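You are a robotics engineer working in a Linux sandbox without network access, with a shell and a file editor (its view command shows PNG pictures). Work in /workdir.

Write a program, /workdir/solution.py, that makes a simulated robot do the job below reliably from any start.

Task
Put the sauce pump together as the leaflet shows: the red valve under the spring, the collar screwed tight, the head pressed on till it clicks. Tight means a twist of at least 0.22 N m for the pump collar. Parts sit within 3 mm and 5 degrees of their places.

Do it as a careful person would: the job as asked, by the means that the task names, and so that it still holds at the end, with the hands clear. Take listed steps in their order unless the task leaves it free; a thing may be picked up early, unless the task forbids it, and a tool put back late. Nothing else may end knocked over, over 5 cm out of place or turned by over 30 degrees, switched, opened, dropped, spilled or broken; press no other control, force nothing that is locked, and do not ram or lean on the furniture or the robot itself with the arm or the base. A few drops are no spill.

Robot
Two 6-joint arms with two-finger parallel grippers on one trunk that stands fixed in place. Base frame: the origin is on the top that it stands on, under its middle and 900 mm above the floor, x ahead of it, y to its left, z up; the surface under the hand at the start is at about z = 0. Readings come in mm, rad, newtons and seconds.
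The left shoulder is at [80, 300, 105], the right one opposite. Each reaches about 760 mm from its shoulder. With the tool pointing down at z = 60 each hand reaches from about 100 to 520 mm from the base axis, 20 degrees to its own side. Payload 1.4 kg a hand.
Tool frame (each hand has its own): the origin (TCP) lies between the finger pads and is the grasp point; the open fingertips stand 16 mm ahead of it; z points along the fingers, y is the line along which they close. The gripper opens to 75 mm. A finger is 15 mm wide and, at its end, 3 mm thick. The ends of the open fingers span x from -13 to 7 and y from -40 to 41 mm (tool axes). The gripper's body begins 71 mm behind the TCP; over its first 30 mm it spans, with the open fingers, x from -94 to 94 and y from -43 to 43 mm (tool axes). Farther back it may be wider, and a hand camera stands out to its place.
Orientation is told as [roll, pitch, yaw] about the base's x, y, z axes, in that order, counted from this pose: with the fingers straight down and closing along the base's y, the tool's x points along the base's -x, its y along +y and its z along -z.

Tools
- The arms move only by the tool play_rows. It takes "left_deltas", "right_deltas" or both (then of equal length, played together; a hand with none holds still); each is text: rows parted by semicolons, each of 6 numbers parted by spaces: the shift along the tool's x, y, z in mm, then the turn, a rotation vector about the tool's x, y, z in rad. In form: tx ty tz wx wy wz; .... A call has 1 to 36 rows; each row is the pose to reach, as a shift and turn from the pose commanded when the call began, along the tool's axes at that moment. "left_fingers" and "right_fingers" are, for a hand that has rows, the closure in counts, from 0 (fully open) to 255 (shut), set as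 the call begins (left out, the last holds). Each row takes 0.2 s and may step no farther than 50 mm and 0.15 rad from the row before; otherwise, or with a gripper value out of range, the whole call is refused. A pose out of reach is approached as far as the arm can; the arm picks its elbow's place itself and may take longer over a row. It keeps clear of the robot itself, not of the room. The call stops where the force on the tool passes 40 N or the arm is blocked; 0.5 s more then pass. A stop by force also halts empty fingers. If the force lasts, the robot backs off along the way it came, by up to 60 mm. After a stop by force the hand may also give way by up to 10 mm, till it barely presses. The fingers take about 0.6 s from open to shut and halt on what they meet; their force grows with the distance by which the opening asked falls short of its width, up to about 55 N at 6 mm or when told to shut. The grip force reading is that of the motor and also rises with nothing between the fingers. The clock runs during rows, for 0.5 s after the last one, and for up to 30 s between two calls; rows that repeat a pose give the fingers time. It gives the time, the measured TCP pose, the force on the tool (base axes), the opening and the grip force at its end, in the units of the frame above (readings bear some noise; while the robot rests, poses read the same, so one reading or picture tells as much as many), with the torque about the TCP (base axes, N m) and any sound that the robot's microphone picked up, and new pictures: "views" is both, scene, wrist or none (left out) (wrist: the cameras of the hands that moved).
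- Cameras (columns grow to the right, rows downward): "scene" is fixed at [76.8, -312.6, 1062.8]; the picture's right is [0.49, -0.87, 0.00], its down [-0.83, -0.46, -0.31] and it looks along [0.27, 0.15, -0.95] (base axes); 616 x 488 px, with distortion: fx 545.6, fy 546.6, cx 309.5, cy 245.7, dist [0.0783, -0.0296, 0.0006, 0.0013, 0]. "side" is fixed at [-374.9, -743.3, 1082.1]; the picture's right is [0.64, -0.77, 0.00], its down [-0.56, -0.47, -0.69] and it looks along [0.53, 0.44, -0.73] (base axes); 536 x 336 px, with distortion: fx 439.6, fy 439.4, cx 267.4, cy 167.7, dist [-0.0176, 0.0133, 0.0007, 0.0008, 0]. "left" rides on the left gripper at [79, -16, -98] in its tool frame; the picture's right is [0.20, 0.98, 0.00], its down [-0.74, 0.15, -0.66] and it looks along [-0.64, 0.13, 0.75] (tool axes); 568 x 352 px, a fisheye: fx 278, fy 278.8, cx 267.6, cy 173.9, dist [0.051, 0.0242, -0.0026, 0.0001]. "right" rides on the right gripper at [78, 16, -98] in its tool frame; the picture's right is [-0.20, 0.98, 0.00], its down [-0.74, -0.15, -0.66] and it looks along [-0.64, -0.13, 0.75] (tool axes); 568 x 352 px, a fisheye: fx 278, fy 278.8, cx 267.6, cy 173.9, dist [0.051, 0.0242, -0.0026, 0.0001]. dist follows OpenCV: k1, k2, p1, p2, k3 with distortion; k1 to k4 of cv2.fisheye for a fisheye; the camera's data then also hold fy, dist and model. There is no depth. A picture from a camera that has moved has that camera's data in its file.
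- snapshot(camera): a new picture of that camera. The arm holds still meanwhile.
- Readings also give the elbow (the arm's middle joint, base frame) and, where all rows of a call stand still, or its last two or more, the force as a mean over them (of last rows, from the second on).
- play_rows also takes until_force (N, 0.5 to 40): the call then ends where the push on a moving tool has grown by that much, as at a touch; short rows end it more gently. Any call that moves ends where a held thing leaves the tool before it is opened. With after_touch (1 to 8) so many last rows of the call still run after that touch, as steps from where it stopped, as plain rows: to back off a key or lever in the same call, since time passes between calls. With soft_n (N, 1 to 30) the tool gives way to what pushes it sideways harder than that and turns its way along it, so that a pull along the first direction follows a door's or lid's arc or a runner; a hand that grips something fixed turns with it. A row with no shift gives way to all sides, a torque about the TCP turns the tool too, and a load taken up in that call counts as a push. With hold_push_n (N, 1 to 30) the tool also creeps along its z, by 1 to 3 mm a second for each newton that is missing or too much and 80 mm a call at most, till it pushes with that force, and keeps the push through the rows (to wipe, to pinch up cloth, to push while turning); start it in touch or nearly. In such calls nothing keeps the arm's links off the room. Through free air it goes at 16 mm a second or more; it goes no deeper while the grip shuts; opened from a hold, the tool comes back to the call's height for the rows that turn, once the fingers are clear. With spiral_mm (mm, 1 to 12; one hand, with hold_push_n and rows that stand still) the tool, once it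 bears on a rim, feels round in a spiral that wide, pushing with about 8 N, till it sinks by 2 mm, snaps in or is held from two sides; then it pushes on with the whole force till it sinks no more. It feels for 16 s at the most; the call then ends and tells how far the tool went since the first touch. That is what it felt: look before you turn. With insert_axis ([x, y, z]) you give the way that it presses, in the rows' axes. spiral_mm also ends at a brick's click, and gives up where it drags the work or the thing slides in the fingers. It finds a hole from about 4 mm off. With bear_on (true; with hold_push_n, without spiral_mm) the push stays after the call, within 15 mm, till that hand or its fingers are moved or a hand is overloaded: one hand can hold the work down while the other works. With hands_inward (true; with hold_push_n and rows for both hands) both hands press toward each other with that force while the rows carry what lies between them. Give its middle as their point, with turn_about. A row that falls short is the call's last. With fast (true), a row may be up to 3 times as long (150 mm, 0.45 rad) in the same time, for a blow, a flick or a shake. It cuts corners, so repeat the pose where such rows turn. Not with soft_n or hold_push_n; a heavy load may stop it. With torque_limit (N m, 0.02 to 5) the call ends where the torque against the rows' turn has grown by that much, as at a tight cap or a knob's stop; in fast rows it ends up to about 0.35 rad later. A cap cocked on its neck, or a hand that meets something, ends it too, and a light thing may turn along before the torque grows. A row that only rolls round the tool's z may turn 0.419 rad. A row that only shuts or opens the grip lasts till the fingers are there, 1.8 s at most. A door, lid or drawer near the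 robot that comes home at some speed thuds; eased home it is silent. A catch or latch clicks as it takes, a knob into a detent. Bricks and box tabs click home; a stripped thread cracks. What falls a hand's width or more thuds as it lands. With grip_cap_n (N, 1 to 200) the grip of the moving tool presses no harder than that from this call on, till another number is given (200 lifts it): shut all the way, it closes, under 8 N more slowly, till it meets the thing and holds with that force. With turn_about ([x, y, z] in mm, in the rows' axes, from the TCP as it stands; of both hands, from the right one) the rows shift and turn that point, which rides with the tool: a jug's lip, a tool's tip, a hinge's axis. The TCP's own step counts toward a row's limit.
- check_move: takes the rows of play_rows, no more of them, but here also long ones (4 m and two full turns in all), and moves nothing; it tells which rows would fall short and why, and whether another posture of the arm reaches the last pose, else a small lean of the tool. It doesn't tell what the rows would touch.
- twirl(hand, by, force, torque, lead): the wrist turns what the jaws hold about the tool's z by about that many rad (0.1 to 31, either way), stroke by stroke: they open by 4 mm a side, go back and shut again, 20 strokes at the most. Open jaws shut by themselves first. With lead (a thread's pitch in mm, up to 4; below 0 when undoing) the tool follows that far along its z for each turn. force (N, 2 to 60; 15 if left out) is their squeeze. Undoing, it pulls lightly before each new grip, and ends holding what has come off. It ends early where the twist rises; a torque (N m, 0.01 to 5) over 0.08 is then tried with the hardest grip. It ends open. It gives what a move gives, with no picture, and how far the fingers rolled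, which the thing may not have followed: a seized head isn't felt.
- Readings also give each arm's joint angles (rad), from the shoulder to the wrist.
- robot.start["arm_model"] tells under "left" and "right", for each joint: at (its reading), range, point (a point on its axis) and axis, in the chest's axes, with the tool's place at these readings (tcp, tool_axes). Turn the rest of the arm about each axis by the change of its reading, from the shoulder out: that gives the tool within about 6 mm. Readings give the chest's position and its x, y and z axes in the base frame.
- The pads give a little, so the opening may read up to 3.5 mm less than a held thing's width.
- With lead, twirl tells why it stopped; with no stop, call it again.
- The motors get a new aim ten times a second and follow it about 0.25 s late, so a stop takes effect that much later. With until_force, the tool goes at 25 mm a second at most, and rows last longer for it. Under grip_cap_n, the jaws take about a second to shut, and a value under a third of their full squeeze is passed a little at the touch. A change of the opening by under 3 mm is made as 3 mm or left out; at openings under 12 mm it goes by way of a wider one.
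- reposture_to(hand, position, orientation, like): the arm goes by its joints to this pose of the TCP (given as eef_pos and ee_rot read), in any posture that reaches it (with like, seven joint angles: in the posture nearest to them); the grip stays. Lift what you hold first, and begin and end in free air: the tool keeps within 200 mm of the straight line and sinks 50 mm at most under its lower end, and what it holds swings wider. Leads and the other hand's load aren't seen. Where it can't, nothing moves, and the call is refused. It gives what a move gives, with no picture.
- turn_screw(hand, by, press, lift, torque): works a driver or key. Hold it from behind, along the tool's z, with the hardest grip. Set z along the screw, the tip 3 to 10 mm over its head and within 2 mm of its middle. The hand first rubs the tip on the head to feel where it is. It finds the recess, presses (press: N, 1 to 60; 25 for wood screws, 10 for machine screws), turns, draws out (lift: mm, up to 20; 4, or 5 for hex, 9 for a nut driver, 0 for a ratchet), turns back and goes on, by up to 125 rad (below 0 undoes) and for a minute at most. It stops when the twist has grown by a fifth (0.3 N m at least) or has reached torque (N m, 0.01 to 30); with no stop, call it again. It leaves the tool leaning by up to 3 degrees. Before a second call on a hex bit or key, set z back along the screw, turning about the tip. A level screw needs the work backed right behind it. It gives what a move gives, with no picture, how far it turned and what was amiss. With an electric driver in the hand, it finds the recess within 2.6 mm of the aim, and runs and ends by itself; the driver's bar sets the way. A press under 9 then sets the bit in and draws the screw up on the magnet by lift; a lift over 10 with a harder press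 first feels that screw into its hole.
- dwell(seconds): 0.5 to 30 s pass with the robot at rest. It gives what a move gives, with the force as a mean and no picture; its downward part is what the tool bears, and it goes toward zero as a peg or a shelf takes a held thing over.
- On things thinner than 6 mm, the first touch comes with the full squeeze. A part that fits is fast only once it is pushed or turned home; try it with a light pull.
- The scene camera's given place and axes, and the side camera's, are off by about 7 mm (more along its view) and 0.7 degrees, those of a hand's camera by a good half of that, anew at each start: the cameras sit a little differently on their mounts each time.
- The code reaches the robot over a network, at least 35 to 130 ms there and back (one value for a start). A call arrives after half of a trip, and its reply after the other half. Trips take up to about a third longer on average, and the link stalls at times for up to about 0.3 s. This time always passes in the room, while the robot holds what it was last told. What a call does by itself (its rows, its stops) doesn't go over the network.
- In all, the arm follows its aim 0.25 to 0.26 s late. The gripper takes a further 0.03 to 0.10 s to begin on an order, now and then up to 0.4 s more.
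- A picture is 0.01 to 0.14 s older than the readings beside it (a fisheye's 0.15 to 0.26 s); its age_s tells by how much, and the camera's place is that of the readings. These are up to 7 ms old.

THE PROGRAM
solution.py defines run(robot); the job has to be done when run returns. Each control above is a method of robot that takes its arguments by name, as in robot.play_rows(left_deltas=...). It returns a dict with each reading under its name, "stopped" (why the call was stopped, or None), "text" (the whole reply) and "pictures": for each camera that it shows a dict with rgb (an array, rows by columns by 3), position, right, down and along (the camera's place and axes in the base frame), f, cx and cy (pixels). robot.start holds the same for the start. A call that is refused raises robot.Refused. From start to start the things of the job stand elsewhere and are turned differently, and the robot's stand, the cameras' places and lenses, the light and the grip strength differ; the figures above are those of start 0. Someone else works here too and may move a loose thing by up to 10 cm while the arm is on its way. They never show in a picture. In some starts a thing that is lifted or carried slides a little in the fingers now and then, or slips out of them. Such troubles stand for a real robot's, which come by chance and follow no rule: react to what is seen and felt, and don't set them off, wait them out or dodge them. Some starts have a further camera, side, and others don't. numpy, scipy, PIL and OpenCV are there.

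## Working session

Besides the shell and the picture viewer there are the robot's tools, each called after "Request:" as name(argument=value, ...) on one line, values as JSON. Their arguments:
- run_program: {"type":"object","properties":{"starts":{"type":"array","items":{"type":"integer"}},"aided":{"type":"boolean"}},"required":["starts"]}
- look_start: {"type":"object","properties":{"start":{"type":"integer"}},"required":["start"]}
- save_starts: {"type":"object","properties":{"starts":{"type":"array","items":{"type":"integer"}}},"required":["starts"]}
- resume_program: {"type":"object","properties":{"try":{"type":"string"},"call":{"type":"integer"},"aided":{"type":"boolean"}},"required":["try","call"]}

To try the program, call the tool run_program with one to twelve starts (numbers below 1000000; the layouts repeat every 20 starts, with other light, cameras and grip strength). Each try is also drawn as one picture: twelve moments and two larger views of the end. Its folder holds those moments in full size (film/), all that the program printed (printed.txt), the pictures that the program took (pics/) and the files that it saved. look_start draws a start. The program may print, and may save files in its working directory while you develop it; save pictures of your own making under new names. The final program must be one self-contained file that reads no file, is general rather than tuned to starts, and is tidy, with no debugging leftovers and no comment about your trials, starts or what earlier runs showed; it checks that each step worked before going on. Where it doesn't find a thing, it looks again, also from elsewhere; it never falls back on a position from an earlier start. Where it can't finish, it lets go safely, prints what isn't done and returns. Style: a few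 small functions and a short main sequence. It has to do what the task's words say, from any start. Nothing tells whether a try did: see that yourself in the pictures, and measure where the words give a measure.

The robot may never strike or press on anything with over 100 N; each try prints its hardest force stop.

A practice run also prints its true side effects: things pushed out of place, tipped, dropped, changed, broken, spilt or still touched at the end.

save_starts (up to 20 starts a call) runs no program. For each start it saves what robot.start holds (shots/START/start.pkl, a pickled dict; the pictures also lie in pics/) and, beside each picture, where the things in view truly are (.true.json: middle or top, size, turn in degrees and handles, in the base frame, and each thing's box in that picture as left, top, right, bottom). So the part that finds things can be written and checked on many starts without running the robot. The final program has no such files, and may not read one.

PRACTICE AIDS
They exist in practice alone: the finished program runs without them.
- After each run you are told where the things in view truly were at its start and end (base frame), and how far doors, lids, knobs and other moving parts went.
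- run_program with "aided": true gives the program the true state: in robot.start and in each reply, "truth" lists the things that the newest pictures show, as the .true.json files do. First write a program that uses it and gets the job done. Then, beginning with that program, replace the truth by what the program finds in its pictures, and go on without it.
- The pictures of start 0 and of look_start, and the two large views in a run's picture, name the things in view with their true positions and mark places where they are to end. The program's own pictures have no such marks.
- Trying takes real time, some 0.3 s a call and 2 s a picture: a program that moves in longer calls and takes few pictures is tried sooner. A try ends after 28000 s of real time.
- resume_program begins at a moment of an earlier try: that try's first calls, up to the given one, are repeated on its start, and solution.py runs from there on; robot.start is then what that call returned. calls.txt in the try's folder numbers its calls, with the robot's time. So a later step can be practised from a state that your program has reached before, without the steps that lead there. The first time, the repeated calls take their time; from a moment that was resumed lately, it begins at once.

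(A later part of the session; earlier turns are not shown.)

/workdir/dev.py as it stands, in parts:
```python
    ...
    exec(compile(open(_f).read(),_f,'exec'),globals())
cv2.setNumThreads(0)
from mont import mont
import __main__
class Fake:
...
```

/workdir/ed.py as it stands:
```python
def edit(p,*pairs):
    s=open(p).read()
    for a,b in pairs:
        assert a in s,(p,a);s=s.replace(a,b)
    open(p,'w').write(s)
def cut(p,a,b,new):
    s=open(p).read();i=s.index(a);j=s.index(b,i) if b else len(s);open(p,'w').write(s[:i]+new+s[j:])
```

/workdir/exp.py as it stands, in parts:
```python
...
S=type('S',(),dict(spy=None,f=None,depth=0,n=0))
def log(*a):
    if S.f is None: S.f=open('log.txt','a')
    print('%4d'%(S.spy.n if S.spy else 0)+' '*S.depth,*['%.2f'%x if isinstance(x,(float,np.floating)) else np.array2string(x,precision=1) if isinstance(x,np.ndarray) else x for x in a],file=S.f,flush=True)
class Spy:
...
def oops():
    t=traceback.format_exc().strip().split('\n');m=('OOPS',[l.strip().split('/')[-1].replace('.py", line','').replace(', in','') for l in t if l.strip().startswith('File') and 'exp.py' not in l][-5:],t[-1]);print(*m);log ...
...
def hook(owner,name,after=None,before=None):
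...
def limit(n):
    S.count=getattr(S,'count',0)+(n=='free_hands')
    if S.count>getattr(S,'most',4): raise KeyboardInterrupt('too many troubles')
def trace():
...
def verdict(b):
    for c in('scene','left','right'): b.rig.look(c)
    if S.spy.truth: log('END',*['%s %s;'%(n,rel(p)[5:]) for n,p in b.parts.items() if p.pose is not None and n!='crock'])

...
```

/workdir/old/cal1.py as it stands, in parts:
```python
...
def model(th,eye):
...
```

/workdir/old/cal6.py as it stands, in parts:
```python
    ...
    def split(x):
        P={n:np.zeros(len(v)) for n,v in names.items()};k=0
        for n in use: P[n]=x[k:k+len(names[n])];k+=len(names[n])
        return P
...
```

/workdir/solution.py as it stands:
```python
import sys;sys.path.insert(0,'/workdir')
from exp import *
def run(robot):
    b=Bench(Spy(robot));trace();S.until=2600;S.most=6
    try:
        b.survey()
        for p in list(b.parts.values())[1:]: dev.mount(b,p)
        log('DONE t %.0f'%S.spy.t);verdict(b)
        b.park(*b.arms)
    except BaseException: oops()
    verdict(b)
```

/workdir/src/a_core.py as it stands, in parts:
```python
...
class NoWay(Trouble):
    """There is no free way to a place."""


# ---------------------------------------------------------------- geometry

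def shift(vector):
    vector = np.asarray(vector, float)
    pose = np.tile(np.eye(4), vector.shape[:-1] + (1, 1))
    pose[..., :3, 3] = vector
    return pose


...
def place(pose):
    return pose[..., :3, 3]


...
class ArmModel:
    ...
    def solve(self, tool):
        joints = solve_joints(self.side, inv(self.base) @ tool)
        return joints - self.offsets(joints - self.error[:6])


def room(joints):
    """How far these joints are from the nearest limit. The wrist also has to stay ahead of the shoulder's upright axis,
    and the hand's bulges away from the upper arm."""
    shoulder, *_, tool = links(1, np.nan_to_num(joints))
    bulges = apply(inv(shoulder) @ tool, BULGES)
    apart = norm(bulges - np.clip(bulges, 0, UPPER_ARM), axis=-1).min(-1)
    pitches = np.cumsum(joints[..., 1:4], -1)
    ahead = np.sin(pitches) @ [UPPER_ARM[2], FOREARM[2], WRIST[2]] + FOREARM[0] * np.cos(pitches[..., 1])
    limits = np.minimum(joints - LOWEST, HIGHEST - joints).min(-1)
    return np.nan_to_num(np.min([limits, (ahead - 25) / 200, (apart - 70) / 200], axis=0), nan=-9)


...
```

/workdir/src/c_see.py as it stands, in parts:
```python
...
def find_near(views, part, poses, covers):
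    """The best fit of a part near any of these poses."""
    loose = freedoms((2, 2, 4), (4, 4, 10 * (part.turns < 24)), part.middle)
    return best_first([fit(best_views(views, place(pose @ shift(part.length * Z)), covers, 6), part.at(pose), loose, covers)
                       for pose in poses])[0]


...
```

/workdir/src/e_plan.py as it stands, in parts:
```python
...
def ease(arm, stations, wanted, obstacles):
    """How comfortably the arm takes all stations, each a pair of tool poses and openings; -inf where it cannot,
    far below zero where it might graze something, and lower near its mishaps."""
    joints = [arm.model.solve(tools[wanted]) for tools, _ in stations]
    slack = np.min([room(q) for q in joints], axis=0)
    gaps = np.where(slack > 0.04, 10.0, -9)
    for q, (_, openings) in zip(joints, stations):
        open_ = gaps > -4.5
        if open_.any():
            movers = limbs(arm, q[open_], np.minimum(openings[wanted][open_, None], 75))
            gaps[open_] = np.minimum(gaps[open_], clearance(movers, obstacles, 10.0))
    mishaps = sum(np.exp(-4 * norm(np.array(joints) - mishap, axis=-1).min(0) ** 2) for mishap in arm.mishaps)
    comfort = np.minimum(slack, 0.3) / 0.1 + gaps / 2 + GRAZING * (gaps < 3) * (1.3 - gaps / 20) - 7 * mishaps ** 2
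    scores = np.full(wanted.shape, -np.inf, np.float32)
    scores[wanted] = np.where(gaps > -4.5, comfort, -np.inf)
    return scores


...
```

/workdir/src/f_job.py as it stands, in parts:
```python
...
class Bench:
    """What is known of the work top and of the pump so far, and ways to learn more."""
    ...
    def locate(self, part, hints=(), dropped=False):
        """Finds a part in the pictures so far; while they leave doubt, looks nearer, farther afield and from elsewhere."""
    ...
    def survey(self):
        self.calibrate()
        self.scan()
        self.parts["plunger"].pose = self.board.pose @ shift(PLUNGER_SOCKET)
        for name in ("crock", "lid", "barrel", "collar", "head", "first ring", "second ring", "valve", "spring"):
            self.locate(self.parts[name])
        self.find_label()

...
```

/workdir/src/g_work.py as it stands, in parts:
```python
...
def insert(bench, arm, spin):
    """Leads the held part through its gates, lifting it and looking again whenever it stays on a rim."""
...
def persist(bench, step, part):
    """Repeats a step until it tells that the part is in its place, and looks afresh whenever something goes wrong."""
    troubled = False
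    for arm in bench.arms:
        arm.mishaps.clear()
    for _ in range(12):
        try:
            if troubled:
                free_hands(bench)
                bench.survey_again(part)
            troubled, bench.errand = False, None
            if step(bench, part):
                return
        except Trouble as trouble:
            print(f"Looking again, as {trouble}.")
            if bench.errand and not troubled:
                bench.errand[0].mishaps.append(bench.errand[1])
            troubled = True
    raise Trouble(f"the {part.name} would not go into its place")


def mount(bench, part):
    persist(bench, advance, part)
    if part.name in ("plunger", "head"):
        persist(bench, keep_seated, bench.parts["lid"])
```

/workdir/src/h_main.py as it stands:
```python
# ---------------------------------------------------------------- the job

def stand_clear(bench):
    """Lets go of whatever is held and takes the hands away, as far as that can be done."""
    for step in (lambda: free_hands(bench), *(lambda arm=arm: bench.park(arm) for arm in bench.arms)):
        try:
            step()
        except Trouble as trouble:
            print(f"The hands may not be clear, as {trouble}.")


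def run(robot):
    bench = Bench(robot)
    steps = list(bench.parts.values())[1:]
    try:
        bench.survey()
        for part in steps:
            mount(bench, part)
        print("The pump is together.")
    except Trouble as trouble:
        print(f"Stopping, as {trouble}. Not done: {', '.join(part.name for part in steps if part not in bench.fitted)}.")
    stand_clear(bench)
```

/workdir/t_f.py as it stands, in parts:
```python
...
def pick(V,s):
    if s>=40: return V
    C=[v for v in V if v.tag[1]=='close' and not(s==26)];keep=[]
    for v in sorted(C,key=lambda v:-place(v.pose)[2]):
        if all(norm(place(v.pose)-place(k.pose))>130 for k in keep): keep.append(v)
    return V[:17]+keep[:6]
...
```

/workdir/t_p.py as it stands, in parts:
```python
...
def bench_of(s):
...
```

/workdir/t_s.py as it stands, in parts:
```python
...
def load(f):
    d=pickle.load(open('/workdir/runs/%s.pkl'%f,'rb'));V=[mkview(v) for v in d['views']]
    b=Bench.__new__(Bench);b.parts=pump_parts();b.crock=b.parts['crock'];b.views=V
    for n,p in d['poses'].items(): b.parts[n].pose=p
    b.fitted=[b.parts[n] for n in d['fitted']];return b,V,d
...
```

```bash
cd /workdir && cat > p1.py <<'E'
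from ed import *
edit('src/a_core.py',
('''def room(joints):
    """How far these joints are from the nearest limit. The wrist also has to stay ahead of the shoulder's upright axis,
    and the hand's bulges away from the upper arm."""''','''def room(joints, wide=70):
    """How far these joints are from the nearest limit. The wrist also has to stay ahead of the shoulder's upright axis,
    and the hand's bulges that wide of the upper arm's."""'''),
('(apart - 70) / 200','(apart - wide) / 200'))
edit('src/e_plan.py',
('''    slack = np.min([room(q) for q in joints], axis=0)
''','''    slack, cramped = room(joints, 36).min(0), room(joints).min(0) < 0.04
'''),
('''    joints = [arm.model.solve(tools[wanted]) for tools, _ in stations]
''','''    joints = np.array([arm.model.solve(tools[wanted]) for tools, _ in stations])
'''),
('norm(np.array(joints) - mishap, axis=-1)','norm(joints - mishap, axis=-1)'),
('''GRAZING * (gaps < 3) * (1.3 - gaps / 20) - 7''','''GRAZING * ((gaps < 3) * (1.3 - gaps / 20) + 0.7 * cramped) - 7'''),
('far below zero where it might graze something, and','far below zero where it might graze something or itself, and'))
E
PYTHONPATH=. python p1.py && time python t_p.py "[34,32,33,23]"; cat src/c_see.py
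```

```text
34 lid r18/25; bar r14/35; val r10/15; spr r15/25; plu r18/25; col r17/45; fir r15/35; sec r-46/88>90>r16/55 (27s); hea r17/35 
32 lid l16/35; bar l12/45; val l14/35; spr r22/75>90>l12/55 (8s); plu l15/45; col l16/45; fir l13/45; sec r37/15>0>l16/45 (30s); hea r38/15>0>l16/45 (25s) 
33 lid l17/15; bar l16/25; val l15/25; spr l15/25; plu r18/25; col r17/45; fir l16/25; sec l-93/85>90>l17/55 (34s); hea r16/35 
23 lid r18/25; bar r15/35; val l14/35; spr r23/65>90>l13/55 (7s); plu r18/25; col l17/45; fir r15/35; sec r17/35; hea r39/15>0>r18/35 (19s) 
# ---------------------------------------------------------------- seeing

ANY = (-9, -8, 8, 9)
COLOURS = {  # for warmth, pinkness and brightness: where the likeness begins, is full, is still full, and ends
    "blue": ((-9, -8, -0.35, 0), ANY, ANY),
    "cream": ((0, 0.15, 0.44, 0.56), (-0.36, -0.24, -0.06, 0.03), (-0.9, -0.4, 8, 9)),
    "pale": ((-0.35, -0.1, 0.42, 0.56), (-0.36, -0.24, 0.06, 0.15), (-0.9, -0.4, 8, 9)),
    "white": ((-0.25, -0.03, 0.15, 0.33), (-0.2, -0.09, 0.02, 0.12), (-0.5, -0.05, 8, 9)),
    "red": (ANY, (0.2, 0.55, 8, 9), ANY),
    "yellow": (ANY, (-9, -8, -0.45, -0.22), ANY),
    "brown": ((0.03, 0.25, 8, 9), (-0.05, 0.06, 0.35, 0.55), (-9, -8, 0.1, 0.5)),
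    "black": ((-0.42, -0.15, 0.17, 0.42), (-0.22, -0.09, 0.07, 0.17), (-9, -8, -0.25, 0.2)),
    "coil": ((-9, -8, 0.35, 0.7), (-0.3, -0.15, 0.08, 0.2), ANY),
    "hole": (ANY, ANY, (-9, -8, -2.5, 0.8)),
    "steel": (ANY, ANY, ANY)}
STEPS = {"coil": 0.6, "hole": 0.12}  # these are told by a fall of their likeness across the edge


def ramp(value, low, high):
    return np.clip((value - low) / (high - low), 0, 1)


def blur(image, width):
    return cv2.GaussianBlur(image.astype(np.float32), (0, 0), width)


@lru_cache(maxsize=9)
def brightness(view):
    return (view.picture["rgb"].astype(np.float32) / 255) ** 1.5


@lru_cache(maxsize=32)
def likeness(view, colour):
    """For each pixel, from 0 to 1, how well it could be a surface of that colour; a coil is told by its glitter."""
    balanced = blur(view.picture["rgb"] * view.balance, 2.5 if colour == "coil" else 0.7)
    red, green, blue = np.moveaxis(np.log((balanced + 8) / 128), -1, 0)
    warmth = red - blue
    if colour == "black":  # it mirrors the blue board
        warmth = np.maximum(warmth, np.minimum(warmth + ramp(-green, 0.5, 1.5), 0))
    shares = [np.interp(measure, knots, (0, 1, 1, 0))
              for measure, knots in zip((warmth, red + blue - 2 * green, green), COLOURS[colour])]
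    if colour == "coil":
        grey = blur(np.sqrt(view.picture["rgb"].mean(2) / 255), 0.5)
        closed, opened = (cv2.morphologyEx(grey, kind, np.ones((7, 7))) for kind in (cv2.MORPH_CLOSE, cv2.MORPH_OPEN))
        glitter = blur(closed - opened, 1)
        shares.append(ramp(glitter + cv2.morphologyEx(glitter, cv2.MORPH_OPEN, np.ones((6, 6))), 0.04, 0.26))
    return np.prod(shares, axis=0).astype(np.float32)


def shown(view, points, covers):
    """Whether the points lie in the picture with none of the covers before them."""
    pixels, (rows, columns, _) = view.project(points), view.picture["rgb"].shape
    inside = (pixels > 3).all(-1) & (pixels < [columns - 4, rows - 4]).all(-1)
    for cover in covers + hands(view):
        inside[inside] = ~cover.hides(place(view.pose), points[inside])
    return inside


@dataclass
class Edges:
    """Points of a thing's outline in one picture: their places in the thing's frame, their pixels and outward normals,
    the length of outline that each stands for, and from 0 to 1 how much the picture looks like that edge at OFFSETS."""
    local: np.ndarray
    pixels: np.ndarray
    normals: np.ndarray
    lengths: np.ndarray
    signs: np.ndarray

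    def moves(self, view, pose, camera=None):
        """By how many pixels each point moves outwards when the thing takes this pose."""
        return ((view.project(apply(pose, self.local), camera) - self.pixels) * self.normals).sum(-1)


def edge_signs(view, colour, pixels, normals, offsets):
    lines, beside = pixels[:, None] + offsets[:, None] * normals[:, None], normals[:, None, ::-1] * [1, -1]
    inside, outside = (sample(likeness(view, colour), lines + k * normals[:, None]) for k in (-2, 2))
    gate = ramp(inside - outside, 0, STEPS[colour]) if colour in STEPS else inside * (1 - 0.6 * outside)
    image = likeness(view, colour) if colour == "coil" else brightness(view)
    profiles = sum(sample(image, lines + k * beside) for k in (-1, 0, 1)).reshape(*inside.shape, -1) / 3
    change = norm(np.gradient(profiles, 0.5, axis=1), axis=-1) / (norm(profiles, axis=-1) + 0.3)
    crest = cv2.dilate(np.nan_to_num(change), np.ones((1, 7)))
    return np.nan_to_num(gate * (change / (crest + 1e-6)) ** 2 * crest / (crest + 0.025))


def find_edges(view, thing, covers, offsets):
    found = [(np.zeros((0, 3)), np.zeros((0, 2)), np.zeros((0, 2)), np.zeros(0), np.zeros((0, len(offsets))))]
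    for colour, local, outwards, along in thing.outline(place(view.pose)):
        points, outwards, along = apply(thing.pose, local), outwards @ thing.pose[:3, :3].T, along @ thing.pose[:3, :3].T
        kept = shown(view, points, covers) & shown(view, points + 1.5 * unit(outwards), covers)
        if kept.any():
            pixels, normals = pixels_across(view, points[kept], outwards[kept], unit(along[kept]))
            lengths = norm(view.project((points + along)[kept]) - pixels, axis=1)
            found.append((local[kept], pixels, normals, lengths, edge_signs(view, colour, pixels, normals, offsets)))
    return Edges(*map(np.concatenate, zip(*found)))


def fit(views, thing, freedoms, covers, scales=(1, 0.3), slack=0.6):
    """The pose near the thing's own in which its outline best lies on edges in the pictures, and what share of it does.

    Each freedom is a row of shift and turn, in the thing's frame, by about which the pose may be off;
    the pictures may disagree by about slack mm."""
    random, best = np.random.default_rng(0), np.zeros(len(freedoms))
    for scale in scales:
        if not views:
            return thing.pose, 0.0
        poses = thing.pose @ from_row((best + 0.01 * np.eye(len(best) + 1, len(best), -1)) @ freedoms)
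        nearest = min(norm(place(view.pose) - place(poses[0])) / view.picture["f"] for view in views)
        spread = max(norm(to_row(from_row(freedoms))[:, :3], axis=1).max(), 40 * abs(freedoms[:, 3:]).max())
        count = int(np.clip(5 * scale * spread / nearest, 10, 160))
        edges = [find_edges(view, thing.at(poses[0]), covers, np.arange(-count, count + 1) / 2) for view in views]
        slopes = 200 * np.hstack([edge.moves(view, poses[1:]) for edge, view in zip(edges, views)]).astype(np.float32)
        lengths, signs = np.hstack([edge.lengths for edge in edges]), np.vstack([edge.signs for edge in edges])
        if lengths.sum() < 20:
            return poses[0], 0.0
        steps, middles = np.zeros((1, len(best))), np.arange(len(signs)) * signs.shape[1] + count + 0.5
        for noise in scale * 0.55 ** np.arange(7):
            width = max(0.25 * noise * np.median(norm(slopes, axis=0)), slack / nearest)
            soft = cv2.GaussianBlur(cv2.dilate(signs, np.ones((1, 2 * int(width) + 1))), (0, 1), width + 0.3)
            tries = steps[random.integers(len(steps), size=500)] + noise * random.normal(size=(500, len(best)))
            tries = np.vstack([steps, tries])
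            totals = soft.take((middles + np.clip(tries.astype(np.float32) @ slopes, -count, count)).astype(int)) @ lengths
            order = np.argsort(1.5 * ((best + tries) ** 2).sum(1) - totals)[:15]
            steps = tries[order]
        best = best + steps[0]
    return thing.pose @ from_row(best @ freedoms), totals[order[0]] / (lengths.sum() + 30)


def freedoms(shifts, turns, pivot=0 * Z, axes=np.eye(3)):
    """Shifts along three axes and turns about them in degrees, with the turns about the pivot; all in a thing's frame."""
    turned = np.array(turns)[:, None] * DEG * axes
    rows = np.block([[np.array(shifts)[:, None] * axes, 0 * axes], [np.cross(pivot, turned), turned]])
    return rows[rows.any(1)]


def glimpse(view, thing, point, covers, reach=3.0, sway=0.0):
    """The pose of a thing as this one picture shows it, and how well it fits; it may sway about a point of its own."""
    ray = unit(place(thing.pose @ shift(point)) - place(view.pose))
    across = unit(np.cross(Z, ray))
    axes = np.array([across, np.cross(ray, across), ray]) @ thing.pose[:3, :3]
    square, sways = thing.name in ("crock", "lid"), np.where(Z + (thing.name == "head"), sway, 0)
    loose = np.vstack([freedoms((reach, reach, 1 + square), sways, point, axes), freedoms(0 * Z, 1.5 * square * Z, point)])
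    return fit([view], thing, loose, covers, (1, 0.4, 0.15), 0.2)


def outline_errors(view, thing, covers, spread):
    """Finds a thing's outline within about spread mm; returns its errors, in spreads, as a function of its and the camera's pose."""
    reach = max(1.5, spread * view.picture["f"] / norm(place(thing.pose) - place(view.pose)))
    offsets = np.arange(-2 * reach - 2, 2 * reach + 2.1, 0.5)
    edges = find_edges(view, thing, covers, offsets)
    found, strength = strongest_step(edges.signs, offsets, reach)
    return lambda pose, camera: ramp(strength, 0.1, 0.5) / reach * (edges.moves(view, pose, camera) - found)


def fit_pair(views, things, looses, points, covers, wide=1.0, riding=False):
    """The poses of a part and of what it goes on that two pictures agree on, each with how well it fits.

    The looses are their freedoms, and the points lie where they matter. If riding, the part follows the other thing."""
    def state(x):
        own, other, camera = (from_row(some @ loose) for some, loose in zip(np.split(x, cuts), looses))
        poses = [things[0].pose @ own, things[1].pose @ other]
        poses[0] = poses[1] @ inv(things[1].pose) @ poses[0] if riding else poses[0]
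        return poses, [views[0].pose, second @ camera]

    def residuals(x):
        poses, cameras = state(x)
        return 0.4 * np.concatenate([errors(poses[j], cameras[k]) for (k, j), errors in outlines.items()])

    looses = [*looses, freedoms((2.5, 2.5, 2.5), (0.3, 0.3, 0.3), 170 * Z)]
    cuts, second, outlines = np.cumsum([len(loose) for loose in looses[:2]]), views[1].pose, {}
    x, scores = np.zeros(sum(map(len, looses))), np.zeros((2, 2))
    for reach, (k, j) in itertools.product((wide, 0.4), ((0, 1), (1, 1), (0, 0), (1, 0))):
        poses, cameras = state(x)
        views[1].move_to(cameras[1])
        around, sway = covers + [things[1 - j].at(poses[1 - j])], abs(looses[j][:, 3:]).max() / DEG
        seen, scores[k, j] = glimpse(views[k], things[j].at(poses[j]), points[j], around, reach * (1.5 + 1.5 * j), reach * sway)
        outlines[k, j] = outline_errors(views[k], things[j].at(seen), around, 0.7)
        x = robust_step(residuals, x)
    views[1].move_to(second)
    return [*zip(state(x)[0], scores.mean(0))]


def find_board(scene):
    points = np.transpose(grid(np.arange(50, 650, 5), np.arange(-650, 650, 5), [BOARD_TOP]))
    blue = np.nan_to_num(sample(likeness(scene, "blue"), scene.project(points))).reshape(120, -1)
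    middle = points[cv2.blur(blue, (124, 52), borderType=cv2.BORDER_CONSTANT).argmax()]
    board = Thing("board", BOARD, shift(middle * [1, 1, 0]))
    pose, score = fit([scene], board, freedoms((25, 25, 15), (0, 0, 3)), [])
    if score < 0.15:
        raise Trouble("the board is not in sight")
    return board.at(shift(-pose[2, 3] * Z) @ pose)


def past_rim(board, points):
    """How far beyond the board's rim the points are, seen from above."""
    return board.solids[0].distance(apply(inv(board.pose), points) * [1, 1, 0] + 6 * Z, 30)


def resting(part, pose, board):
    """The pose, raised or lowered until the part just lies on the board or beside it."""
    points, up = apply(pose, np.vstack([solid.skin for solid in part.solids])), board.pose[:3, 2]
    return shift((BOARD_TOP * (past_rim(board, points) < 0) - (points - place(board.pose)) @ up).max() * up) @ pose


def vacant(points, board, covers):
    """Whether there is room for a part at these points."""
    return np.min([cover.distance(points) for cover in covers + [Thing("behind", BEHIND, board.pose @ shift(-8 * X))]], axis=0) > 4


def likely_places(views, part, board, margin, covers):
    """Where over the board, or within a margin of it, the pictures agree on the part's colour; the best first."""
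    body, step, votes = part.solids[0], 4, []
    size = np.ptp(body.corners, axis=0)
    xs, ys = (np.arange(-half, half, step) for half in board.solids[0].corners.max(0)[:2] + margin)
    flat = apply(board.pose, np.transpose(grid(xs, ys, [0])))
    for height in np.linspace(size.min() / 2, BOARD_TOP + body.centre[2], 3):
        points = flat + height * Z
        seen = np.array([shown(view, points, covers) / norm(points - place(view.pose), axis=1) for view in views])
        likes = np.nan_to_num([sample(likeness(view, body.colour), view.project(points)) for view in views])
        share = ((seen * likes).sum(0) / (seen.sum(0) + 0.002)).reshape(-1, len(ys))
        votes.append(blur(share ** 2, size[0] / 5 / step) - 0.7 * blur(share ** 2, size[0] / step))
    votes = np.max(votes, axis=0)
    peaks = ((votes == cv2.dilate(votes, np.ones((int(size[0] / step) | 1,) * 2))) & (votes > 0.02)).ravel()
    peaks[peaks] = vacant(flat[peaks] + (BOARD_TOP + 7) * Z, board, covers)
    order = np.argsort(-votes.ravel()[peaks])
    return flat[peaks][order], votes.ravel()[peaks][order]


def best_views(views, point, covers, count):
    seeing = [view for view in views if shown(view, point[None], covers)[0]]
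    return sorted(seeing, key=lambda view: norm(place(view.pose) - point) / view.picture["f"])[:count]


def ways_to_lie(part, point, board):
    """Poses in which a part may rest about here: upright, tipped over the board's rim, or on its side."""
    around = np.arange(12) * 30 * DEG
    spins = turn(Z, around[:3] if part.name in ("crock", "lid") else around if part.name == "head" else around[:1])
    turns, size = [spins], np.ptp(part.solids[0].corners, axis=0)
    rim, ahead, left = past_rim(board, point + np.array([0 * X, X, Y]))
    if size[0] < 60 and size[2] < 30 and -5.9 < rim < size[0] / 2:
        turns.append(turn(unit(np.array([rim - left, ahead - rim, 0])), 24 * DEG) @ spins)
    if part.turns == 24:
        turns.append(turn(Z, around[:6] if part.reversible else around) @ turn(Y, (72 if size[2] > 60 else 90) * DEG))
    return [resting(part, shift(point) @ turned @ shift(-part.solids[0].centre), board) for turned in np.vstack(turns)]


def refit(views, part, pose, board, covers, reach=4.0):
    """Fits a part's pose to the nearest pictures. It is taken to lie flat unless it fits better aslant: a little
    better where it reaches over the board's rim, or else much better."""
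    views, covers = best_views(views, place(pose @ shift(part.middle)), covers, 8), covers + [board]
    pose, score = fit(views, part.at(pose), freedoms([reach] * 3, (8, 8, 8 * (part.turns < 24)), part.middle), covers)
    level = turn(unit(np.cross(Z, pose[:3, 2])) @ pose[:3, :3], -wrap(tilt(pose), 90 * DEG))
    flat = resting(part, pose @ shift(part.middle) @ level @ shift(-part.middle), board)
    spin = 5 * (part.turns < 24 or abs(flat[2, 2]) < 0.5)
    flat, flat_score = fit(views, part.at(flat), freedoms((reach / 2, reach / 2, 1), spin * Z, part.middle, flat[:3, :3]), covers)
    rim = past_rim(board, apply(pose, np.vstack([solid.corners for solid in part.solids])))
    score *= 0.9 if rim.min() < 3 and rim.max() > -3 else 0.75
    return (flat, flat_score) if flat_score > score else (pose, score)


def find(views, part, board, margin, covers):
    """Poses that the part may be in, each with how well it fits, the best first."""
    size = np.ptp(part.solids[0].corners, axis=0)
    places, votes = likely_places(views, part, board, margin, covers)
    loose, found = freedoms(np.clip(size / 4, 4, 25), (10, 10, 15 * (part.turns < 24)), part.middle), []
    for point, vote in zip(places[:8], votes):
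        if vote < 0.25 * votes[0] or any(score > 0.47 for _, score in found):
            break
        near = best_views(views, point + (BOARD_TOP + part.middle[2]) * Z, covers, 5)
        rough = [fit(near, part.at(pose), loose, covers + [board], (1, 0.4)) for pose in ways_to_lie(part, point, board)]
        fine = [refit(views, part, pose, board, covers, size.max() / 20 + 2) for pose, _ in best_first(rough)[:2]]
        pose, score = best_first(fine)[0]
        found.append((pose, score * (1 if vacant(place(pose @ shift([part.middle])), board, [])[0] else 0.5)))
    return best_first(found)


def find_near(views, part, poses, covers):
    """The best fit of a part near any of these poses."""
    loose = freedoms((2, 2, 4), (4, 4, 10 * (part.turns < 24)), part.middle)
    return best_first([fit(best_views(views, place(pose @ shift(part.length * Z)), covers, 6), part.at(pose), loose, covers)
                       for pose in poses])[0]


def best_first(fits):
    return sorted(fits, key=lambda result: -result[1])


def label_shares(views, crock, covers):
    """For each of the crock's four sides, how much of a dark label's border the pictures show there; NaN if they cannot."""
    around = unit(np.transpose(grid([0], np.linspace(-1, 1, 12), np.linspace(-1, 1, 12))))
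    border, shares = around / abs(around).max(1, keepdims=True), []
    for side in crock.pose @ turn(Z, np.arange(4) * 90 * DEG):
        inner, outer = (apply(side, [57, 0, 53] + border * size) for size in ([0, 30, 18], [0, 44, 32]))
        steps = [np.zeros(0)]
        for view in (view for view in views if unit(place(view.pose) - place(side @ shift(53 * Z))) @ side[:3, 0] > 0.3):
            inside, outside = (sample(blur(view.picture["rgb"][..., 1], 0.7), view.project(points)) for points in (inner, outer))
            steps.append(ramp(outside / (inside + 1), 1.15, 1.5)[shown(view, inner, covers) & shown(view, outer, covers)])
        shares.append(np.hstack(steps).mean() if len(np.hstack(steps)) > 70 else np.nan)
    return np.array(shares)
real	1m54.184s
user	3m21.801s
sys	0m1.369s
```

```bash
cd /workdir && cat src/d_calib.py
```

```text
# ---------------------------------------------------------------- calibration

# Looks over the top for the left arm, mirrored for the right: x, y, z, then heading, lean and roll in degrees.
LOOKS = [(250, 280, 230, 0, 35, 0), (370, 330, 200, -35, 30, 0), (380, 120, 250, -10, 40, 25),
         (260, 60, 170, -60, 15, 0), (330, -60, 190, -30, 35, -25), (270, 170, 220, 10, 50, 0),
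         (340, 180, 160, -55, 25, 30), (300, 40, 240, -10, 35, -30)]
# Straight edges of a finger in the tool's frame, y counted from its inner face: start, end, outward direction.
FINGER_EDGES = np.array([[(5.94, 2.6, 14.53), (6.57, 6.93, -12.85), Y], [(6.57, 6.93, -12.85), (7.23, 16.75, -38), Y],
                         [(5.94, 0, 14.53), (5.94, 2.6, 14.53), Z], [(-6.11, 0, 14.53), (-18.63, 0, 0.53), -Y],
                         [(-18.63, 0, 0.53), (-57.09, 2.13, -45), -Y]])
ARM_SPREAD = np.array([0.01, 0.012, 0.012, 0.04, 0.04, 0.04, 2.5, 2.5, 3.5, 0.004, 0.004, 0.004, 0.003, 2, 2, 1.2])
SCENE_SPREAD = np.array([7, 7, 15, 0.01, 0.01, 0.01])
STRAY_SPREAD = np.array([0.05, 0.1, 0.1, 0.1, 0.1, 0.1]) * DEG
BOARD_SPREAD = np.array([30, 30, 0.01, 1e-5, 1e-5, 0.05])


def finger_edge_errors(arm, views):
    """Finds the open fingers in an arm's pictures; returns their pixel errors as a function of the mount's error."""
    grey = np.quantile([view.picture["rgb"].mean(2) for view in views], 0.7, axis=0)
    image = cv2.GaussianBlur(np.minimum(grey / 255, 0.7) ** 2.2, (0, 0), 0.7).astype(np.float32)
    edges = [(start + share * (end - start) + views[0].hands[arm.name][1] / 2 * Y, outwards, unit(end - start))
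             for start, end, outwards in FINGER_EDGES for share in np.linspace(0.15, 0.85, 2 + int(norm(end - start) / 4))]
    points, outwards, along = np.moveaxis(np.concatenate([edges, np.array(edges) * [1, -1, 1]]), 1, 0)
    mount_error = np.zeros(6)
    for spread in (12, 8, 5, 3, 2, 1.5):
        pixels, normals = pixels_across(views[0], points, outwards, along, arm.drawn_mount @ from_row(mount_error))
        offsets = np.arange(-2.5 * spread - 1, 2.5 * spread + 1.1, 0.5)
        profiles = sample(image, pixels[:, None] + offsets[:, None] * normals[:, None])
        found, strength = strongest_step(np.gradient(profiles, axis=1), offsets, spread)
        weights = np.minimum(strength / 0.01, 1) * 3 / spread

        def errors(error, pixels=pixels, normals=normals, found=found, weights=weights):
            moved = views[0].project(points, arm.drawn_mount @ from_row(error)) - pixels
            return weights * ((moved * normals).sum(1) - found)

        mount_error = ARM_SPREAD[6:12] * robust_step(lambda x: errors(x * ARM_SPREAD[6:12]), mount_error / ARM_SPREAD[6:12])
    return errors


def match_features(views):
    """Indices of two views and the two rays, for each feature that both of them show."""
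    sift, features, matches = cv2.SIFT_create(contrastThreshold=0.015), [], []
    for view in views:
        brightest = np.max([other.picture["rgb"].mean(2) for other in views if other.camera == view.camera], axis=0)
        beside_fingers = cv2.erode((brightest > 110).astype(np.uint8), np.ones((11, 11)))
        grey = cv2.cvtColor(view.picture["rgb"], cv2.COLOR_RGB2GRAY)
        spots, codes = sift.detectAndCompute(grey, None if view.camera == "scene" else beside_fingers)
        features.append((view.rays(cv2.KeyPoint_convert(spots) - 0.25), np.sqrt(codes / codes.sum(1, keepdims=True))))
    for i, j in itertools.combinations(range(len(views)), 2):
        distance = 1 - features[i][1] @ features[j][1].T
        partner, nearest = distance.argmin(1), np.partition(distance, 1, axis=1)
        clear = (nearest[:, 0] < 0.6 * nearest[:, 1]) & (distance.argmin(0)[partner] == np.arange(len(partner)))
        matches += [(i, j, features[i][0][k], features[j][0][partner[k]]) for k in np.nonzero(clear)[0]]
    return [np.array(column) for column in zip(*matches)]


def ray_errors(cameras, matches):
    """For each matched feature: by how many pixels its two rays miss each other."""
    first, second, u, v = matches
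    u, v = np.einsum("nab,nb->na", cameras[first, :3, :3], u), np.einsum("nab,nb->na", cameras[second, :3, :3], v)
    base = place(cameras[second]) - place(cameras[first])
    a, b = np.cross(base, u), np.cross(base, v)
    return 278 * (a * v).sum(1) / np.sqrt((a * a).sum(1) + (b * b).sum(1))


def calibrate(rig, views, board):
    """Finds the errors of arms and cameras that make all pictures agree; corrects the views and the board."""
    spreads = [ARM_SPREAD, ARM_SPREAD, SCENE_SPREAD, BOARD_SPREAD, np.tile(STRAY_SPREAD, len(views))]
    fingers = [finger_edge_errors(arm, [view for view in views if view.camera == name]) for name, arm in rig.arms.items()]
    matches, first_board = match_features(views), board.pose
    joints = {name: np.array([view.joints[name] for view in views]) for name in rig.arms}
    drawn = np.array([camera_pose(view.picture) for view in views])

    def state(scaled):
        *arms, scene, moved, stray = np.split(scaled * np.concatenate(spreads), np.cumsum([len(s) for s in spreads[:-1]]))
        models = {name: ArmModel(arm.side, arm.drawn_mount, error) for (name, arm), error in zip(rig.arms.items(), arms)}
        poses = {name: model.tool(joints[name] + stray.reshape(-1, 6)) @ model.mount for name, model in models.items()}
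        poses["scene"] = drawn @ from_row(scene)
        cameras = np.array([poses[view.camera][k] for k, view in enumerate(views)])
        return models, scene, cameras, first_board @ from_row(moved)

    def residuals(scaled):
        models, _, cameras, board_pose = state(scaled)
        mounts = [errors(model.error[6:12]) for errors, model in zip(fingers, models.values())]
        edges = [errors(board_pose, camera) for errors, camera in zip(rims, cameras)]
        return np.concatenate([ray_errors(cameras, matches) / tolerance, *mounts, *edges])

    scaled = np.zeros(sum(map(len, spreads)))
    for tolerance, edge_spread in ((30, 0), (12, 0), (5, 0), (2.5, 0), (2, 8), (2, 4), (1.5, 2), (1.5, 1)):
        rims = [outline_errors(view, board, [], edge_spread) for view in views if edge_spread]
        scaled = robust_step(residuals, scaled)
        models, rig.scene_error, cameras, board.pose = state(scaled)
        for view, camera in zip(views, cameras):
            view.pose = camera
            view.hands = {name: (model.tool(view.joints[name]), view.hands[name][1]) for name, model in models.items()}
    for name, arm in rig.arms.items():
        arm.model = models[name]


def balance_colours(rig, views, board):
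    """Sets each camera's gains so that the board looks the same to all."""
    points = apply(board.pose, np.transpose(grid(np.arange(-120, 121, 8), np.arange(-300, 301, 8), [BOARD_TOP])))
    for camera, gains in rig.balance.items():
        colours = np.vstack([sample(blur(view.picture["rgb"], 1), view.project(points[shown(view, points, [])]))
                             for view in views if view.camera == camera])
        gains[:] = BOARD_COLOUR / np.median(colours[colours[:, 2] > 1.15 * colours[:, 0] + 3], axis=0)
    likeness.cache_clear()
```

```bash
cd /workdir && ls runs/047_start183 | head -20; ls runs/047_start183/pics | head; head -c 1500 runs/047_start183/calls.txt; echo; ls runs/047_start183/pics | wc -l; cat runs/047_start183/pics/$(ls runs/047_start183/pics | grep json | sed -n 20p) | head -c 900; df -h /workdir | tail -1; du -sh runs
```

```text
b0067_lid.pkl
b0078_insert.pkl
b0138_barrel.pkl
b0151_insert.pkl
b0209_press.pkl
b0238_valve.pkl
b0250_insert.pkl
b0282_spring.pkl
b0429_insert.pkl
b0526_plunger.pkl
b0540_insert.pkl
b0601_collar.pkl
b0615_insert.pkl
b0651_screw.pkl
b0755_firstring.pkl
b0811_insert.pkl
b0850_secondring.pkl
b0863_insert.pkl
b0928_head.pkl
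b0940_insert.pkl
000_left.json
000_left.png
000_right.json
000_right.png
000_scene.json
000_scene.png
000_side.json
000_side.png
007_scene.json
007_scene.png
1 3.3 s play_rows
2 6.7 s play_rows
3 9.9 s play_rows
4 13.0 s play_rows
5 13.1 s snapshot
6 17.6 s play_rows
7 17.6 s snapshot
8 20.5 s play_rows
9 20.6 s snapshot
10 23.2 s play_rows
11 23.3 s snapshot
12 26.1 s play_rows
13 26.1 s snapshot
14 29.5 s play_rows
15 29.6 s snapshot
16 32.2 s play_rows
17 32.3 s snapshot
18 37.5 s play_rows
19 37.6 s snapshot
20 42.8 s play_rows
21 42.9 s snapshot
22 46.7 s play_rows
23 50.5 s play_rows
24 54.9 s play_rows
25 55.0 s snapshot
26 57.8 s play_rows
27 57.8 s snapshot
28 60.4 s play_rows
29 60.5 s snapshot
30 63.3 s play_rows
31 63.4 s snapshot
32 67.0 s play_rows
33 67.0 s snapshot
34 69.6 s play_rows
35 69.7 s snapshot
36 74.9 s play_rows
37 75.0 s snapshot
38 80.2 s play_rows
39 80.2 s snapshot
40 84.0 s play_rows
41 87.6 s play_rows
42 98.4 s snapshot
43 98.6 s check_move
44 101.8 s play_rows
45 105.2 s play_rows
46 105.3 s snapshot
47 105.4 s check_move
48 107.6 s play_rows
49 107.7 s snapshot
50 108.0 s check_move
51 112.4 s play_rows
52 116.9 s play_rows
53 117.1 s check_move
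54 121.3 s play_rows
55 121.3 s snapshot
56 121.5 s check_move
57 123.9 s play_rows
58 124.0 s snapshot
59 124.1 s check_move
60 125.9 s play_rows
61 126.0 s snapshot
62 126.2 s check_move
63 128.5 s play_rows
64 128.6 s snapshot
65 128.7 s check_move
66 133.1 s play_rows
67 137.3 s play_rows
68 167.4 s check_move
69 171.8 s play_rows
70 176.0 s play_rows
71 176.1 s snapshot
72 177.8 s play_rows
73 179.3 s play_rows
74 180.3 s play_rows
75 181.9 s play_r
434
{"position": [298.3, -284.2, 215.9], "right": [-0.9415, 0.3086, -0.1361], "down": [0.0167, 0.4455, 0.8951], "along": [0.3369, 0.8404, -0.4245], "f": 278.0, "cx": 267.6, "cy": 173.9, "fy": 278.8, "dist": [0.051, 0.0242, -0.0026, 0.0001], "model": "fisheye", "age_s": 0.225}/dev/vda        252G   17G   66G  20% /
14G	runs
```

```bash
cd /workdir && cat > t_x8.py <<'E'
from t_p import *
def one(s):
    b,bad=bench_of(s);V,st=load(s);V=pick(V,s);p=b.parts['plunger']
    sock=b.board.pose@shift(PLUNGER_SOCKET)
    pose,sc=find_near(V,p,[sock],[b.board])
    e=[find_near(V,p,[b.board.pose@shift(q)],[b.board])[1] for q in ([75,-200+40,12],[40,-125,12],[0,200,12])]
    print(s,'%.2f'%sc,place(pose-sock),'empty',np.array(e),flush=True)
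Pool(2).map(one,range(20,40),1)
E
time python t_x8.py
```

```text
20 0.21 [-0.77  0.88  0.94] empty [0.06 0.07 0.06]
21 0.21 [1.34 0.91 1.4 ] empty [0.06 0.08 0.06]
22 0.23 [1.   0.11 1.98] empty [0.06 0.07 0.05]
23 0.22 [0.27 0.25 2.76] empty [0.07 0.09 0.07]
25 0.16 [0.14 0.1  1.81] empty [0.06 0.08 0.05]
24 0.20 [0.56 0.51 1.37] empty [0.09 0.08 0.05]
27 0.25 [0.47 0.34 1.78] empty [0.08 0.08 0.06]
26 0.22 [1.34 0.55 1.83] empty [0.08 0.08 0.07]
28 0.21 [0.69 0.5  1.35] empty [0.06 0.09 0.05]
29 0.20 [1.35 1.35 1.9 ] empty [0.07 0.09 0.03]
30 0.18 [1.07 0.72 0.92] empty [0.07 0.08 0.06]
31 0.19 [2.   0.98 0.98] empty [0.07 0.06 0.06]
33 0.25 [0.31 0.19 1.2 ] empty [0.06 0.06 0.12]
32 0.24 [ 1.49 -0.25  1.98] empty [0.07 0.08 0.06]
34 0.29 [-0.22  0.07  3.43] empty [0.12 0.14 0.05]
35 0.24 [1.35 0.38 1.15] empty [0.06 0.08 0.05]
37 0.19 [1.21 0.23 1.98] empty [0.06 0.08 0.05]
36 0.19 [2.15 1.   1.67] empty [0.07 0.09 0.05]
38 0.25 [ 0.6 -0.4  2.8] empty [0.06 0.07 0.06]
39 0.23 [0.62 0.1  1.3 ] empty [0.1  0.08 0.05]
real	0m9.605s
user	0m16.282s
sys	0m0.882s
```

```bash
cd /workdir && cat > p1.py <<'E'
from ed import *
edit('src/f_job.py',
('''        self.parts["plunger"].pose = self.board.pose @ shift(PLUNGER_SOCKET)
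        for name in ("crock", "lid", "barrel", "collar", "head", "first ring", "second ring", "valve", "spring"):
            self.locate(self.parts[name])
''','''        plunger, socketed = self.parts["plunger"], self.board.pose @ shift(PLUNGER_SOCKET)
        if find_near(self.views, plunger, [socketed], [self.board])[1] > 0.13:
            plunger.pose = socketed
        for name in ("crock", "lid", "barrel", "collar", "head", "first ring", "second ring", "valve", "spring"):
            self.locate(self.parts[name])
        if plunger.pose is None:
            self.locate(plunger, [socketed])
'''))
edit('src/a_core.py',
('''    """There is no free way to a place."""
''','''    """There is no free way to a place."""


SETBACKS = Trouble, ValueError, IndexError  # the latter two come of pictures or poses that nothing can be made of
'''))
edit('src/g_work.py',
('''        except Trouble as trouble:
            print(f"Looking again''','''        except SETBACKS as trouble:
            print(f"Looking again'''),
('''        persist(bench, keep_seated, bench.parts["lid"])''','''        persist(bench, keep_seated, bench.parts["lid"])
    print(f"The {part.name} is in its place.")'''))
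edit('src/h_main.py',
('''        except Trouble as trouble:
            print(f"The hands''','''        except SETBACKS as trouble:
            print(f"The hands'''),
('''    except Trouble as trouble:
        print(f"Stopping''','''    except SETBACKS as trouble:
        print(f"Stopping'''),
('''    bench = Bench(robot)
''','''    cv2.setNumThreads(0)
    bench = Bench(robot)
'''))
E
PYTHONPATH=. python p1.py
cat > build.py <<'E'
# joins src/*.py into final.py and checks it for unused names
import glob,ast,re,sys
t="\n\n\n".join(open(f).read().strip("\n") for f in sorted(glob.glob('/workdir/src/*.py')))+"\n"
open('/workdir/final.py','w').write(t)
tree=ast.parse(t);names=set()
for n in ast.walk(tree):
    if isinstance(n,(ast.FunctionDef,ast.ClassDef)): names.add(n.name)
    if isinstance(n,ast.Name) and isinstance(n.ctx,ast.Store): names.add(n.id)
    if isinstance(n,ast.Attribute) and isinstance(n.ctx,ast.Store): names.add(n.attr)
    if isinstance(n,ast.alias): names.add(n.asname or n.name)
    if isinstance(n,ast.arg): names.add(n.arg)
loads={n.id for n in ast.walk(tree) if isinstance(n,ast.Name) and isinstance(n.ctx,ast.Load)}|{n.attr for n in ast.walk(tree) if isinstance(n,ast.Attribute) and isinstance(n.ctx,ast.Load)}
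print('unused',sorted(names-loads));import builtins
print('undefined',sorted({n.id for n in ast.walk(tree) if isinstance(n,ast.Name)}-names-set(dir(builtins))-{h.name for h in ast.walk(tree) if isinstance(h,ast.ExceptHandler)}))
top=[n.name for n in tree.body if isinstance(n,(ast.FunctionDef,ast.ClassDef))];print('twice',{n for n in top if top.count(n)>1})
print(len(t.split('\n')),'lines; longest',max(map(len,t.split('\n'))),sum(len(l)>130 for l in t.split('\n')))
E
python build.py
cat > old/drive.py <<'E'
import sys;sys.path.insert(0,'/workdir')
from exp import *
def run(robot):
    spy=Spy(robot);trace();S.until=2700;S.most=6
    hook(Bench,'__init__',lambda r,b,*a:setattr(S,'bench',b))
    hook(dev,'stand_clear',before=lambda b:(log('DONE t %.0f'%S.spy.t),verdict(b)))
    def pr(*a):
        e=sys.exc_info()[1]
        if e is not None and not isinstance(e,Trouble): oops()
        print(*a)
    dev.print=pr
    try: dev.run(spy)
    except BaseException: oops()
    verdict(S.bench)
E
cp old/drive.py solution.py; cp -r src old/src048; cat summ.py
```

```text
unused ['_', '__init__', 'run']
undefined []
twice set()
2047 lines; longest 144 12
# python summ.py 045 : per part: seconds/sights/failed enters/wiggles/extra
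import sys,glob,re
for d in sorted(glob.glob('runs/%s_*'%sys.argv[1])):
    T=open(d+'/log.txt').read();P=re.split(r'\n(?= *\d+ +MOUNT)',T);ts=[float(m) for m in re.findall(r'MOUNT.*? t (\d+)',T)]+[float(m) for m in re.findall(r'DONE t (\d+)',T)]
    out=['%s: sv %s'%(d[14:],int(ts[0]) if ts else '-')]
    for i,p in enumerate(P[1:]):
        n=re.search(r'MOUNT (.*?) cpu',p)[1].replace('first ring','r1').replace('second ring','r2')[:4];c=lambda w:len(re.findall(w,p))
        out.append('%s %s s%d'%(n,int(ts[i+1]-ts[i]) if i+1<len(ts) else '?',c(' sight '))+''.join(' %s%d'%(k,c(w)) for k,w in (('F','ENTER False'),('w','wiggle'),('D','SET_DOWN'),('P','PUSH_AGAIN'),('T','TROUBLE'),('X','STOP')) if c(w)))
    print(' | '.join(out))
    if len(sys.argv)>2:
        for l in T.split('\n'):
            if re.search('TROUBLE|OOPS|END|LID',l): print('    ',re.sub(' +',' ',l).replace('. ',' ').replace('[ ','[')[:330 if 'END' in l else 150])
```

```bash
cd /workdir && python summ.py 047 v | grep -v -E "LID|END" | cut -c1-260; python summ.py 046 | cut -c1-260
```

```text
183: sv 137 | lid 129 s10 F1 w2 | barr 145 s6 | valv 66 s4 | spri 443 s15 F2 D2 T1 X2 | plun 116 s4 | coll 307 s5 X2 | r1 172 s4 T1 | r2 130 s7 F1 w3 | head 115 s7
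      332 TROUBLE something is in the fingers' way
      761 TROUBLE the first ring is not where it was
184: sv 183 | lid 84 s3 | barr 234 s5 D1 | valv 73 s4 | spri ? s10 F2 w2 P7 T7
      429 TROUBLE the fingers did not close on the part as they should
      478 TROUBLE the fingers did not close on the part as they should
      522 TROUBLE the spring is not where it was
      564 TROUBLE the spring is not where it was
      610 TROUBLE the fingers did not close on the part as they should
      654 TROUBLE the spring is not where it was
      702 TROUBLE the spring is not where it was
      702 OOPS ['File "solution 7 run', 'g_work 404 mount', 'g_work 392 persist'] KeyboardInterrupt: too many troubles
186: sv 241 | lid 167 s13 F2 w5 | barr 92 s4 | valv 72 s5 | spri 115 s13 F2 | plun 112 s4 | coll 313 s10 w1 X2 | r1 75 s5 | r2 90 s5 | head 135 s9
187: sv 173 | lid 85 s6 | barr 82 s4 | valv 61 s4 | spri 87 s6 F1 | plun 130 s8 F1 | coll 297 s8 w1 X1 | r1 85 s4 | r2 121 s8 F1 w3 | head 107 s6
188: sv 209 | lid 168 s5 w1 T1 X1 | barr 236 s8 F1 w1 D1 | valv 83 s4 | spri 86 s6 | plun 114 s4 | coll 317 s8 w1 X1 | r1 206 s4 D1 | r2 349 s4 D1 T1 | head 164 s7 w1 P1
      96 TROUBLE the lid slipped out of the fingers
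      752 TROUBLE something is in the fingers' way
189: sv 240 | lid 77 s6 | barr 189 s4 D1 | valv 67 s5 | spri 161 s4 w3 P1 | plun 108 s6 | coll 344 s13 F1 w2 X1 | r1 93 s3 w1 | r2 139 s4 D1 | head ? s0 D1 T7 X1
      877 TROUBLE the head slipped out of the fingers
      936 TROUBLE the left arm has no free way
      937 TROUBLE a place is out of the left arm's reach
      938 TROUBLE a place is out of the left arm's reach
      939 TROUBLE a place is out of the left arm's reach
      940 TROUBLE a place is out of the left arm's reach
      941 TROUBLE a place is out of the left arm's reach
      941 OOPS ['File "solution 7 run', 'g_work 404 mount', 'g_work 392 persist'] KeyboardInterrupt: too many troubles
190: sv 342 | lid 94 s5 | barr 219 s3 D1 | valv 64 s4 | spri 86 s5 | plun 113 s3 | coll 403 s13 F1 w3 X1 | r1 95 s5 w1 | r2 118 s7 F1 w3 | head 222 s6 D1
192: sv 189 | lid 170 s4 D1 T2 | barr ? s0 D5 T6
      87 TROUBLE the right arm has no free way
      88 TROUBLE the other hand cannot watch the pump
      193 TROUBLE the other hand cannot watch the pump
      263 TROUBLE the other hand cannot watch the pump
      332 TROUBLE the other hand cannot watch the pump
      401 TROUBLE the other hand cannot watch the pump
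      470 TROUBLE the other hand cannot watch the pump
      539 TROUBLE the other hand cannot watch the pump
      539 OOPS ['File "solution 7 run', 'g_work 404 mount', 'g_work 392 persist'] KeyboardInterrupt: too many troubles
193: sv 197 | lid 168 s4 w1 T1 X1 | barr 84 s4 | valv 62 s4 | spri 76 s4 | plun 99 s3 | coll 292 s5 w2 X1 | r1 81 s4 w1 | r2 151 s3 D1 | head 125 s5 w1
      87 TROUBLE the lid slipped out of the fingers
196: sv 171 | lid 91 s5 | barr 201 s5 w1 D1 | valv 171 s4 T1 | spri 120 s4 P1 | plun 120 s6 | coll 445 s13 F2 w5 X1 | r1 168 s3 D1 | r2 106 s4 w1 | head 197 s6 D1
      246 TROUBLE the valve is not where it was
160: sv 217 | lid 72 s4 | barr 139 s4 | valv 56 s4 | spri 361 s32 F7 D1 | plun 284 s5 P1 T1 | coll 389 s12 F1 w3 X1 | r1 80 s4 | r2 92 s4 w1 | head ? s1 D2 T2
161: sv 292 | lid 71 s5 | barr 134 s4 w1 | valv 60 s4 | spri 120 s12 F2 | plun 107 s5 | coll 752 s8 T4 X1 | r1 73 s5 | r2 93 s4 w1 | head 170 s5 D1
162: sv 228 | lid 75 s4 | barr 112 s5 | valv 399 s4 D2 T1 | spri 136 s3 D1 | plun 103 s4 | coll 332 s14 F1 w3 X1 | r1 127 s8 F1 w3 | r2 158 s5 D1 | head 114 s5 P1
165: sv 218 | lid 168 s5 w1 T1 | barr 93 s4 | valv 440 s7 F1 D2 P1 T1 | spri 250 s12 F2 D1 | plun 139 s6 F1 | coll ? s16 F2 w4 D2 T2
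171: sv 292 | lid 80 s4 | barr 286 s0 T1 X1 | valv 53 s4 | spri 530 s4 D2 T1 X1 | plun ? s4 D1 T2
174: sv 243 | lid 113 s7 F1 w2 | barr 134 s4 | valv 170 s3 D1 | spri 182 s8 F1 D1 | plun 112 s4 | coll 328 s12 F1 w2 X1 | r1 80 s4 | r2 186 s4 w1 D1 | head 157 s14 F1 w2 P2
175: sv 362 | lid 154 s11 F2 w4 | barr 600 s8 w1 D1 T3 X1 | valv 123 s4 D1 | spri 67 s4 | plun 91 s3 | coll 287 s10 X1 | r1 79 s5 w1 | r2 177 s6 F1 w2 D1 | head 120 s7 w1
177: sv 531 | lid 95 s6 | barr 77 s4 | valv 569 s4 D3 T2 | spri 425 s8 F1 D1 T2 X1 | plun 99 s4 | coll ? s14 F2 w4
178: sv 156 | lid 145 s9 F1 w2 | barr 77 s4 | valv 62 s5 | spri 80 s7 F1 | plun 97 s3 | coll 346 s9 w3 X1 | r1 175 s5 T2 X4 | r2 74 s3 | head 105 s6 P1
179: sv 158 | lid 93 s4 | barr 73 s4 | valv 181 s4 D1 | spri ? s34 F5 D1 P7 T4
```

```bash
cd /workdir && python -c "
import solution" && echo ok
```

```text
ok
```

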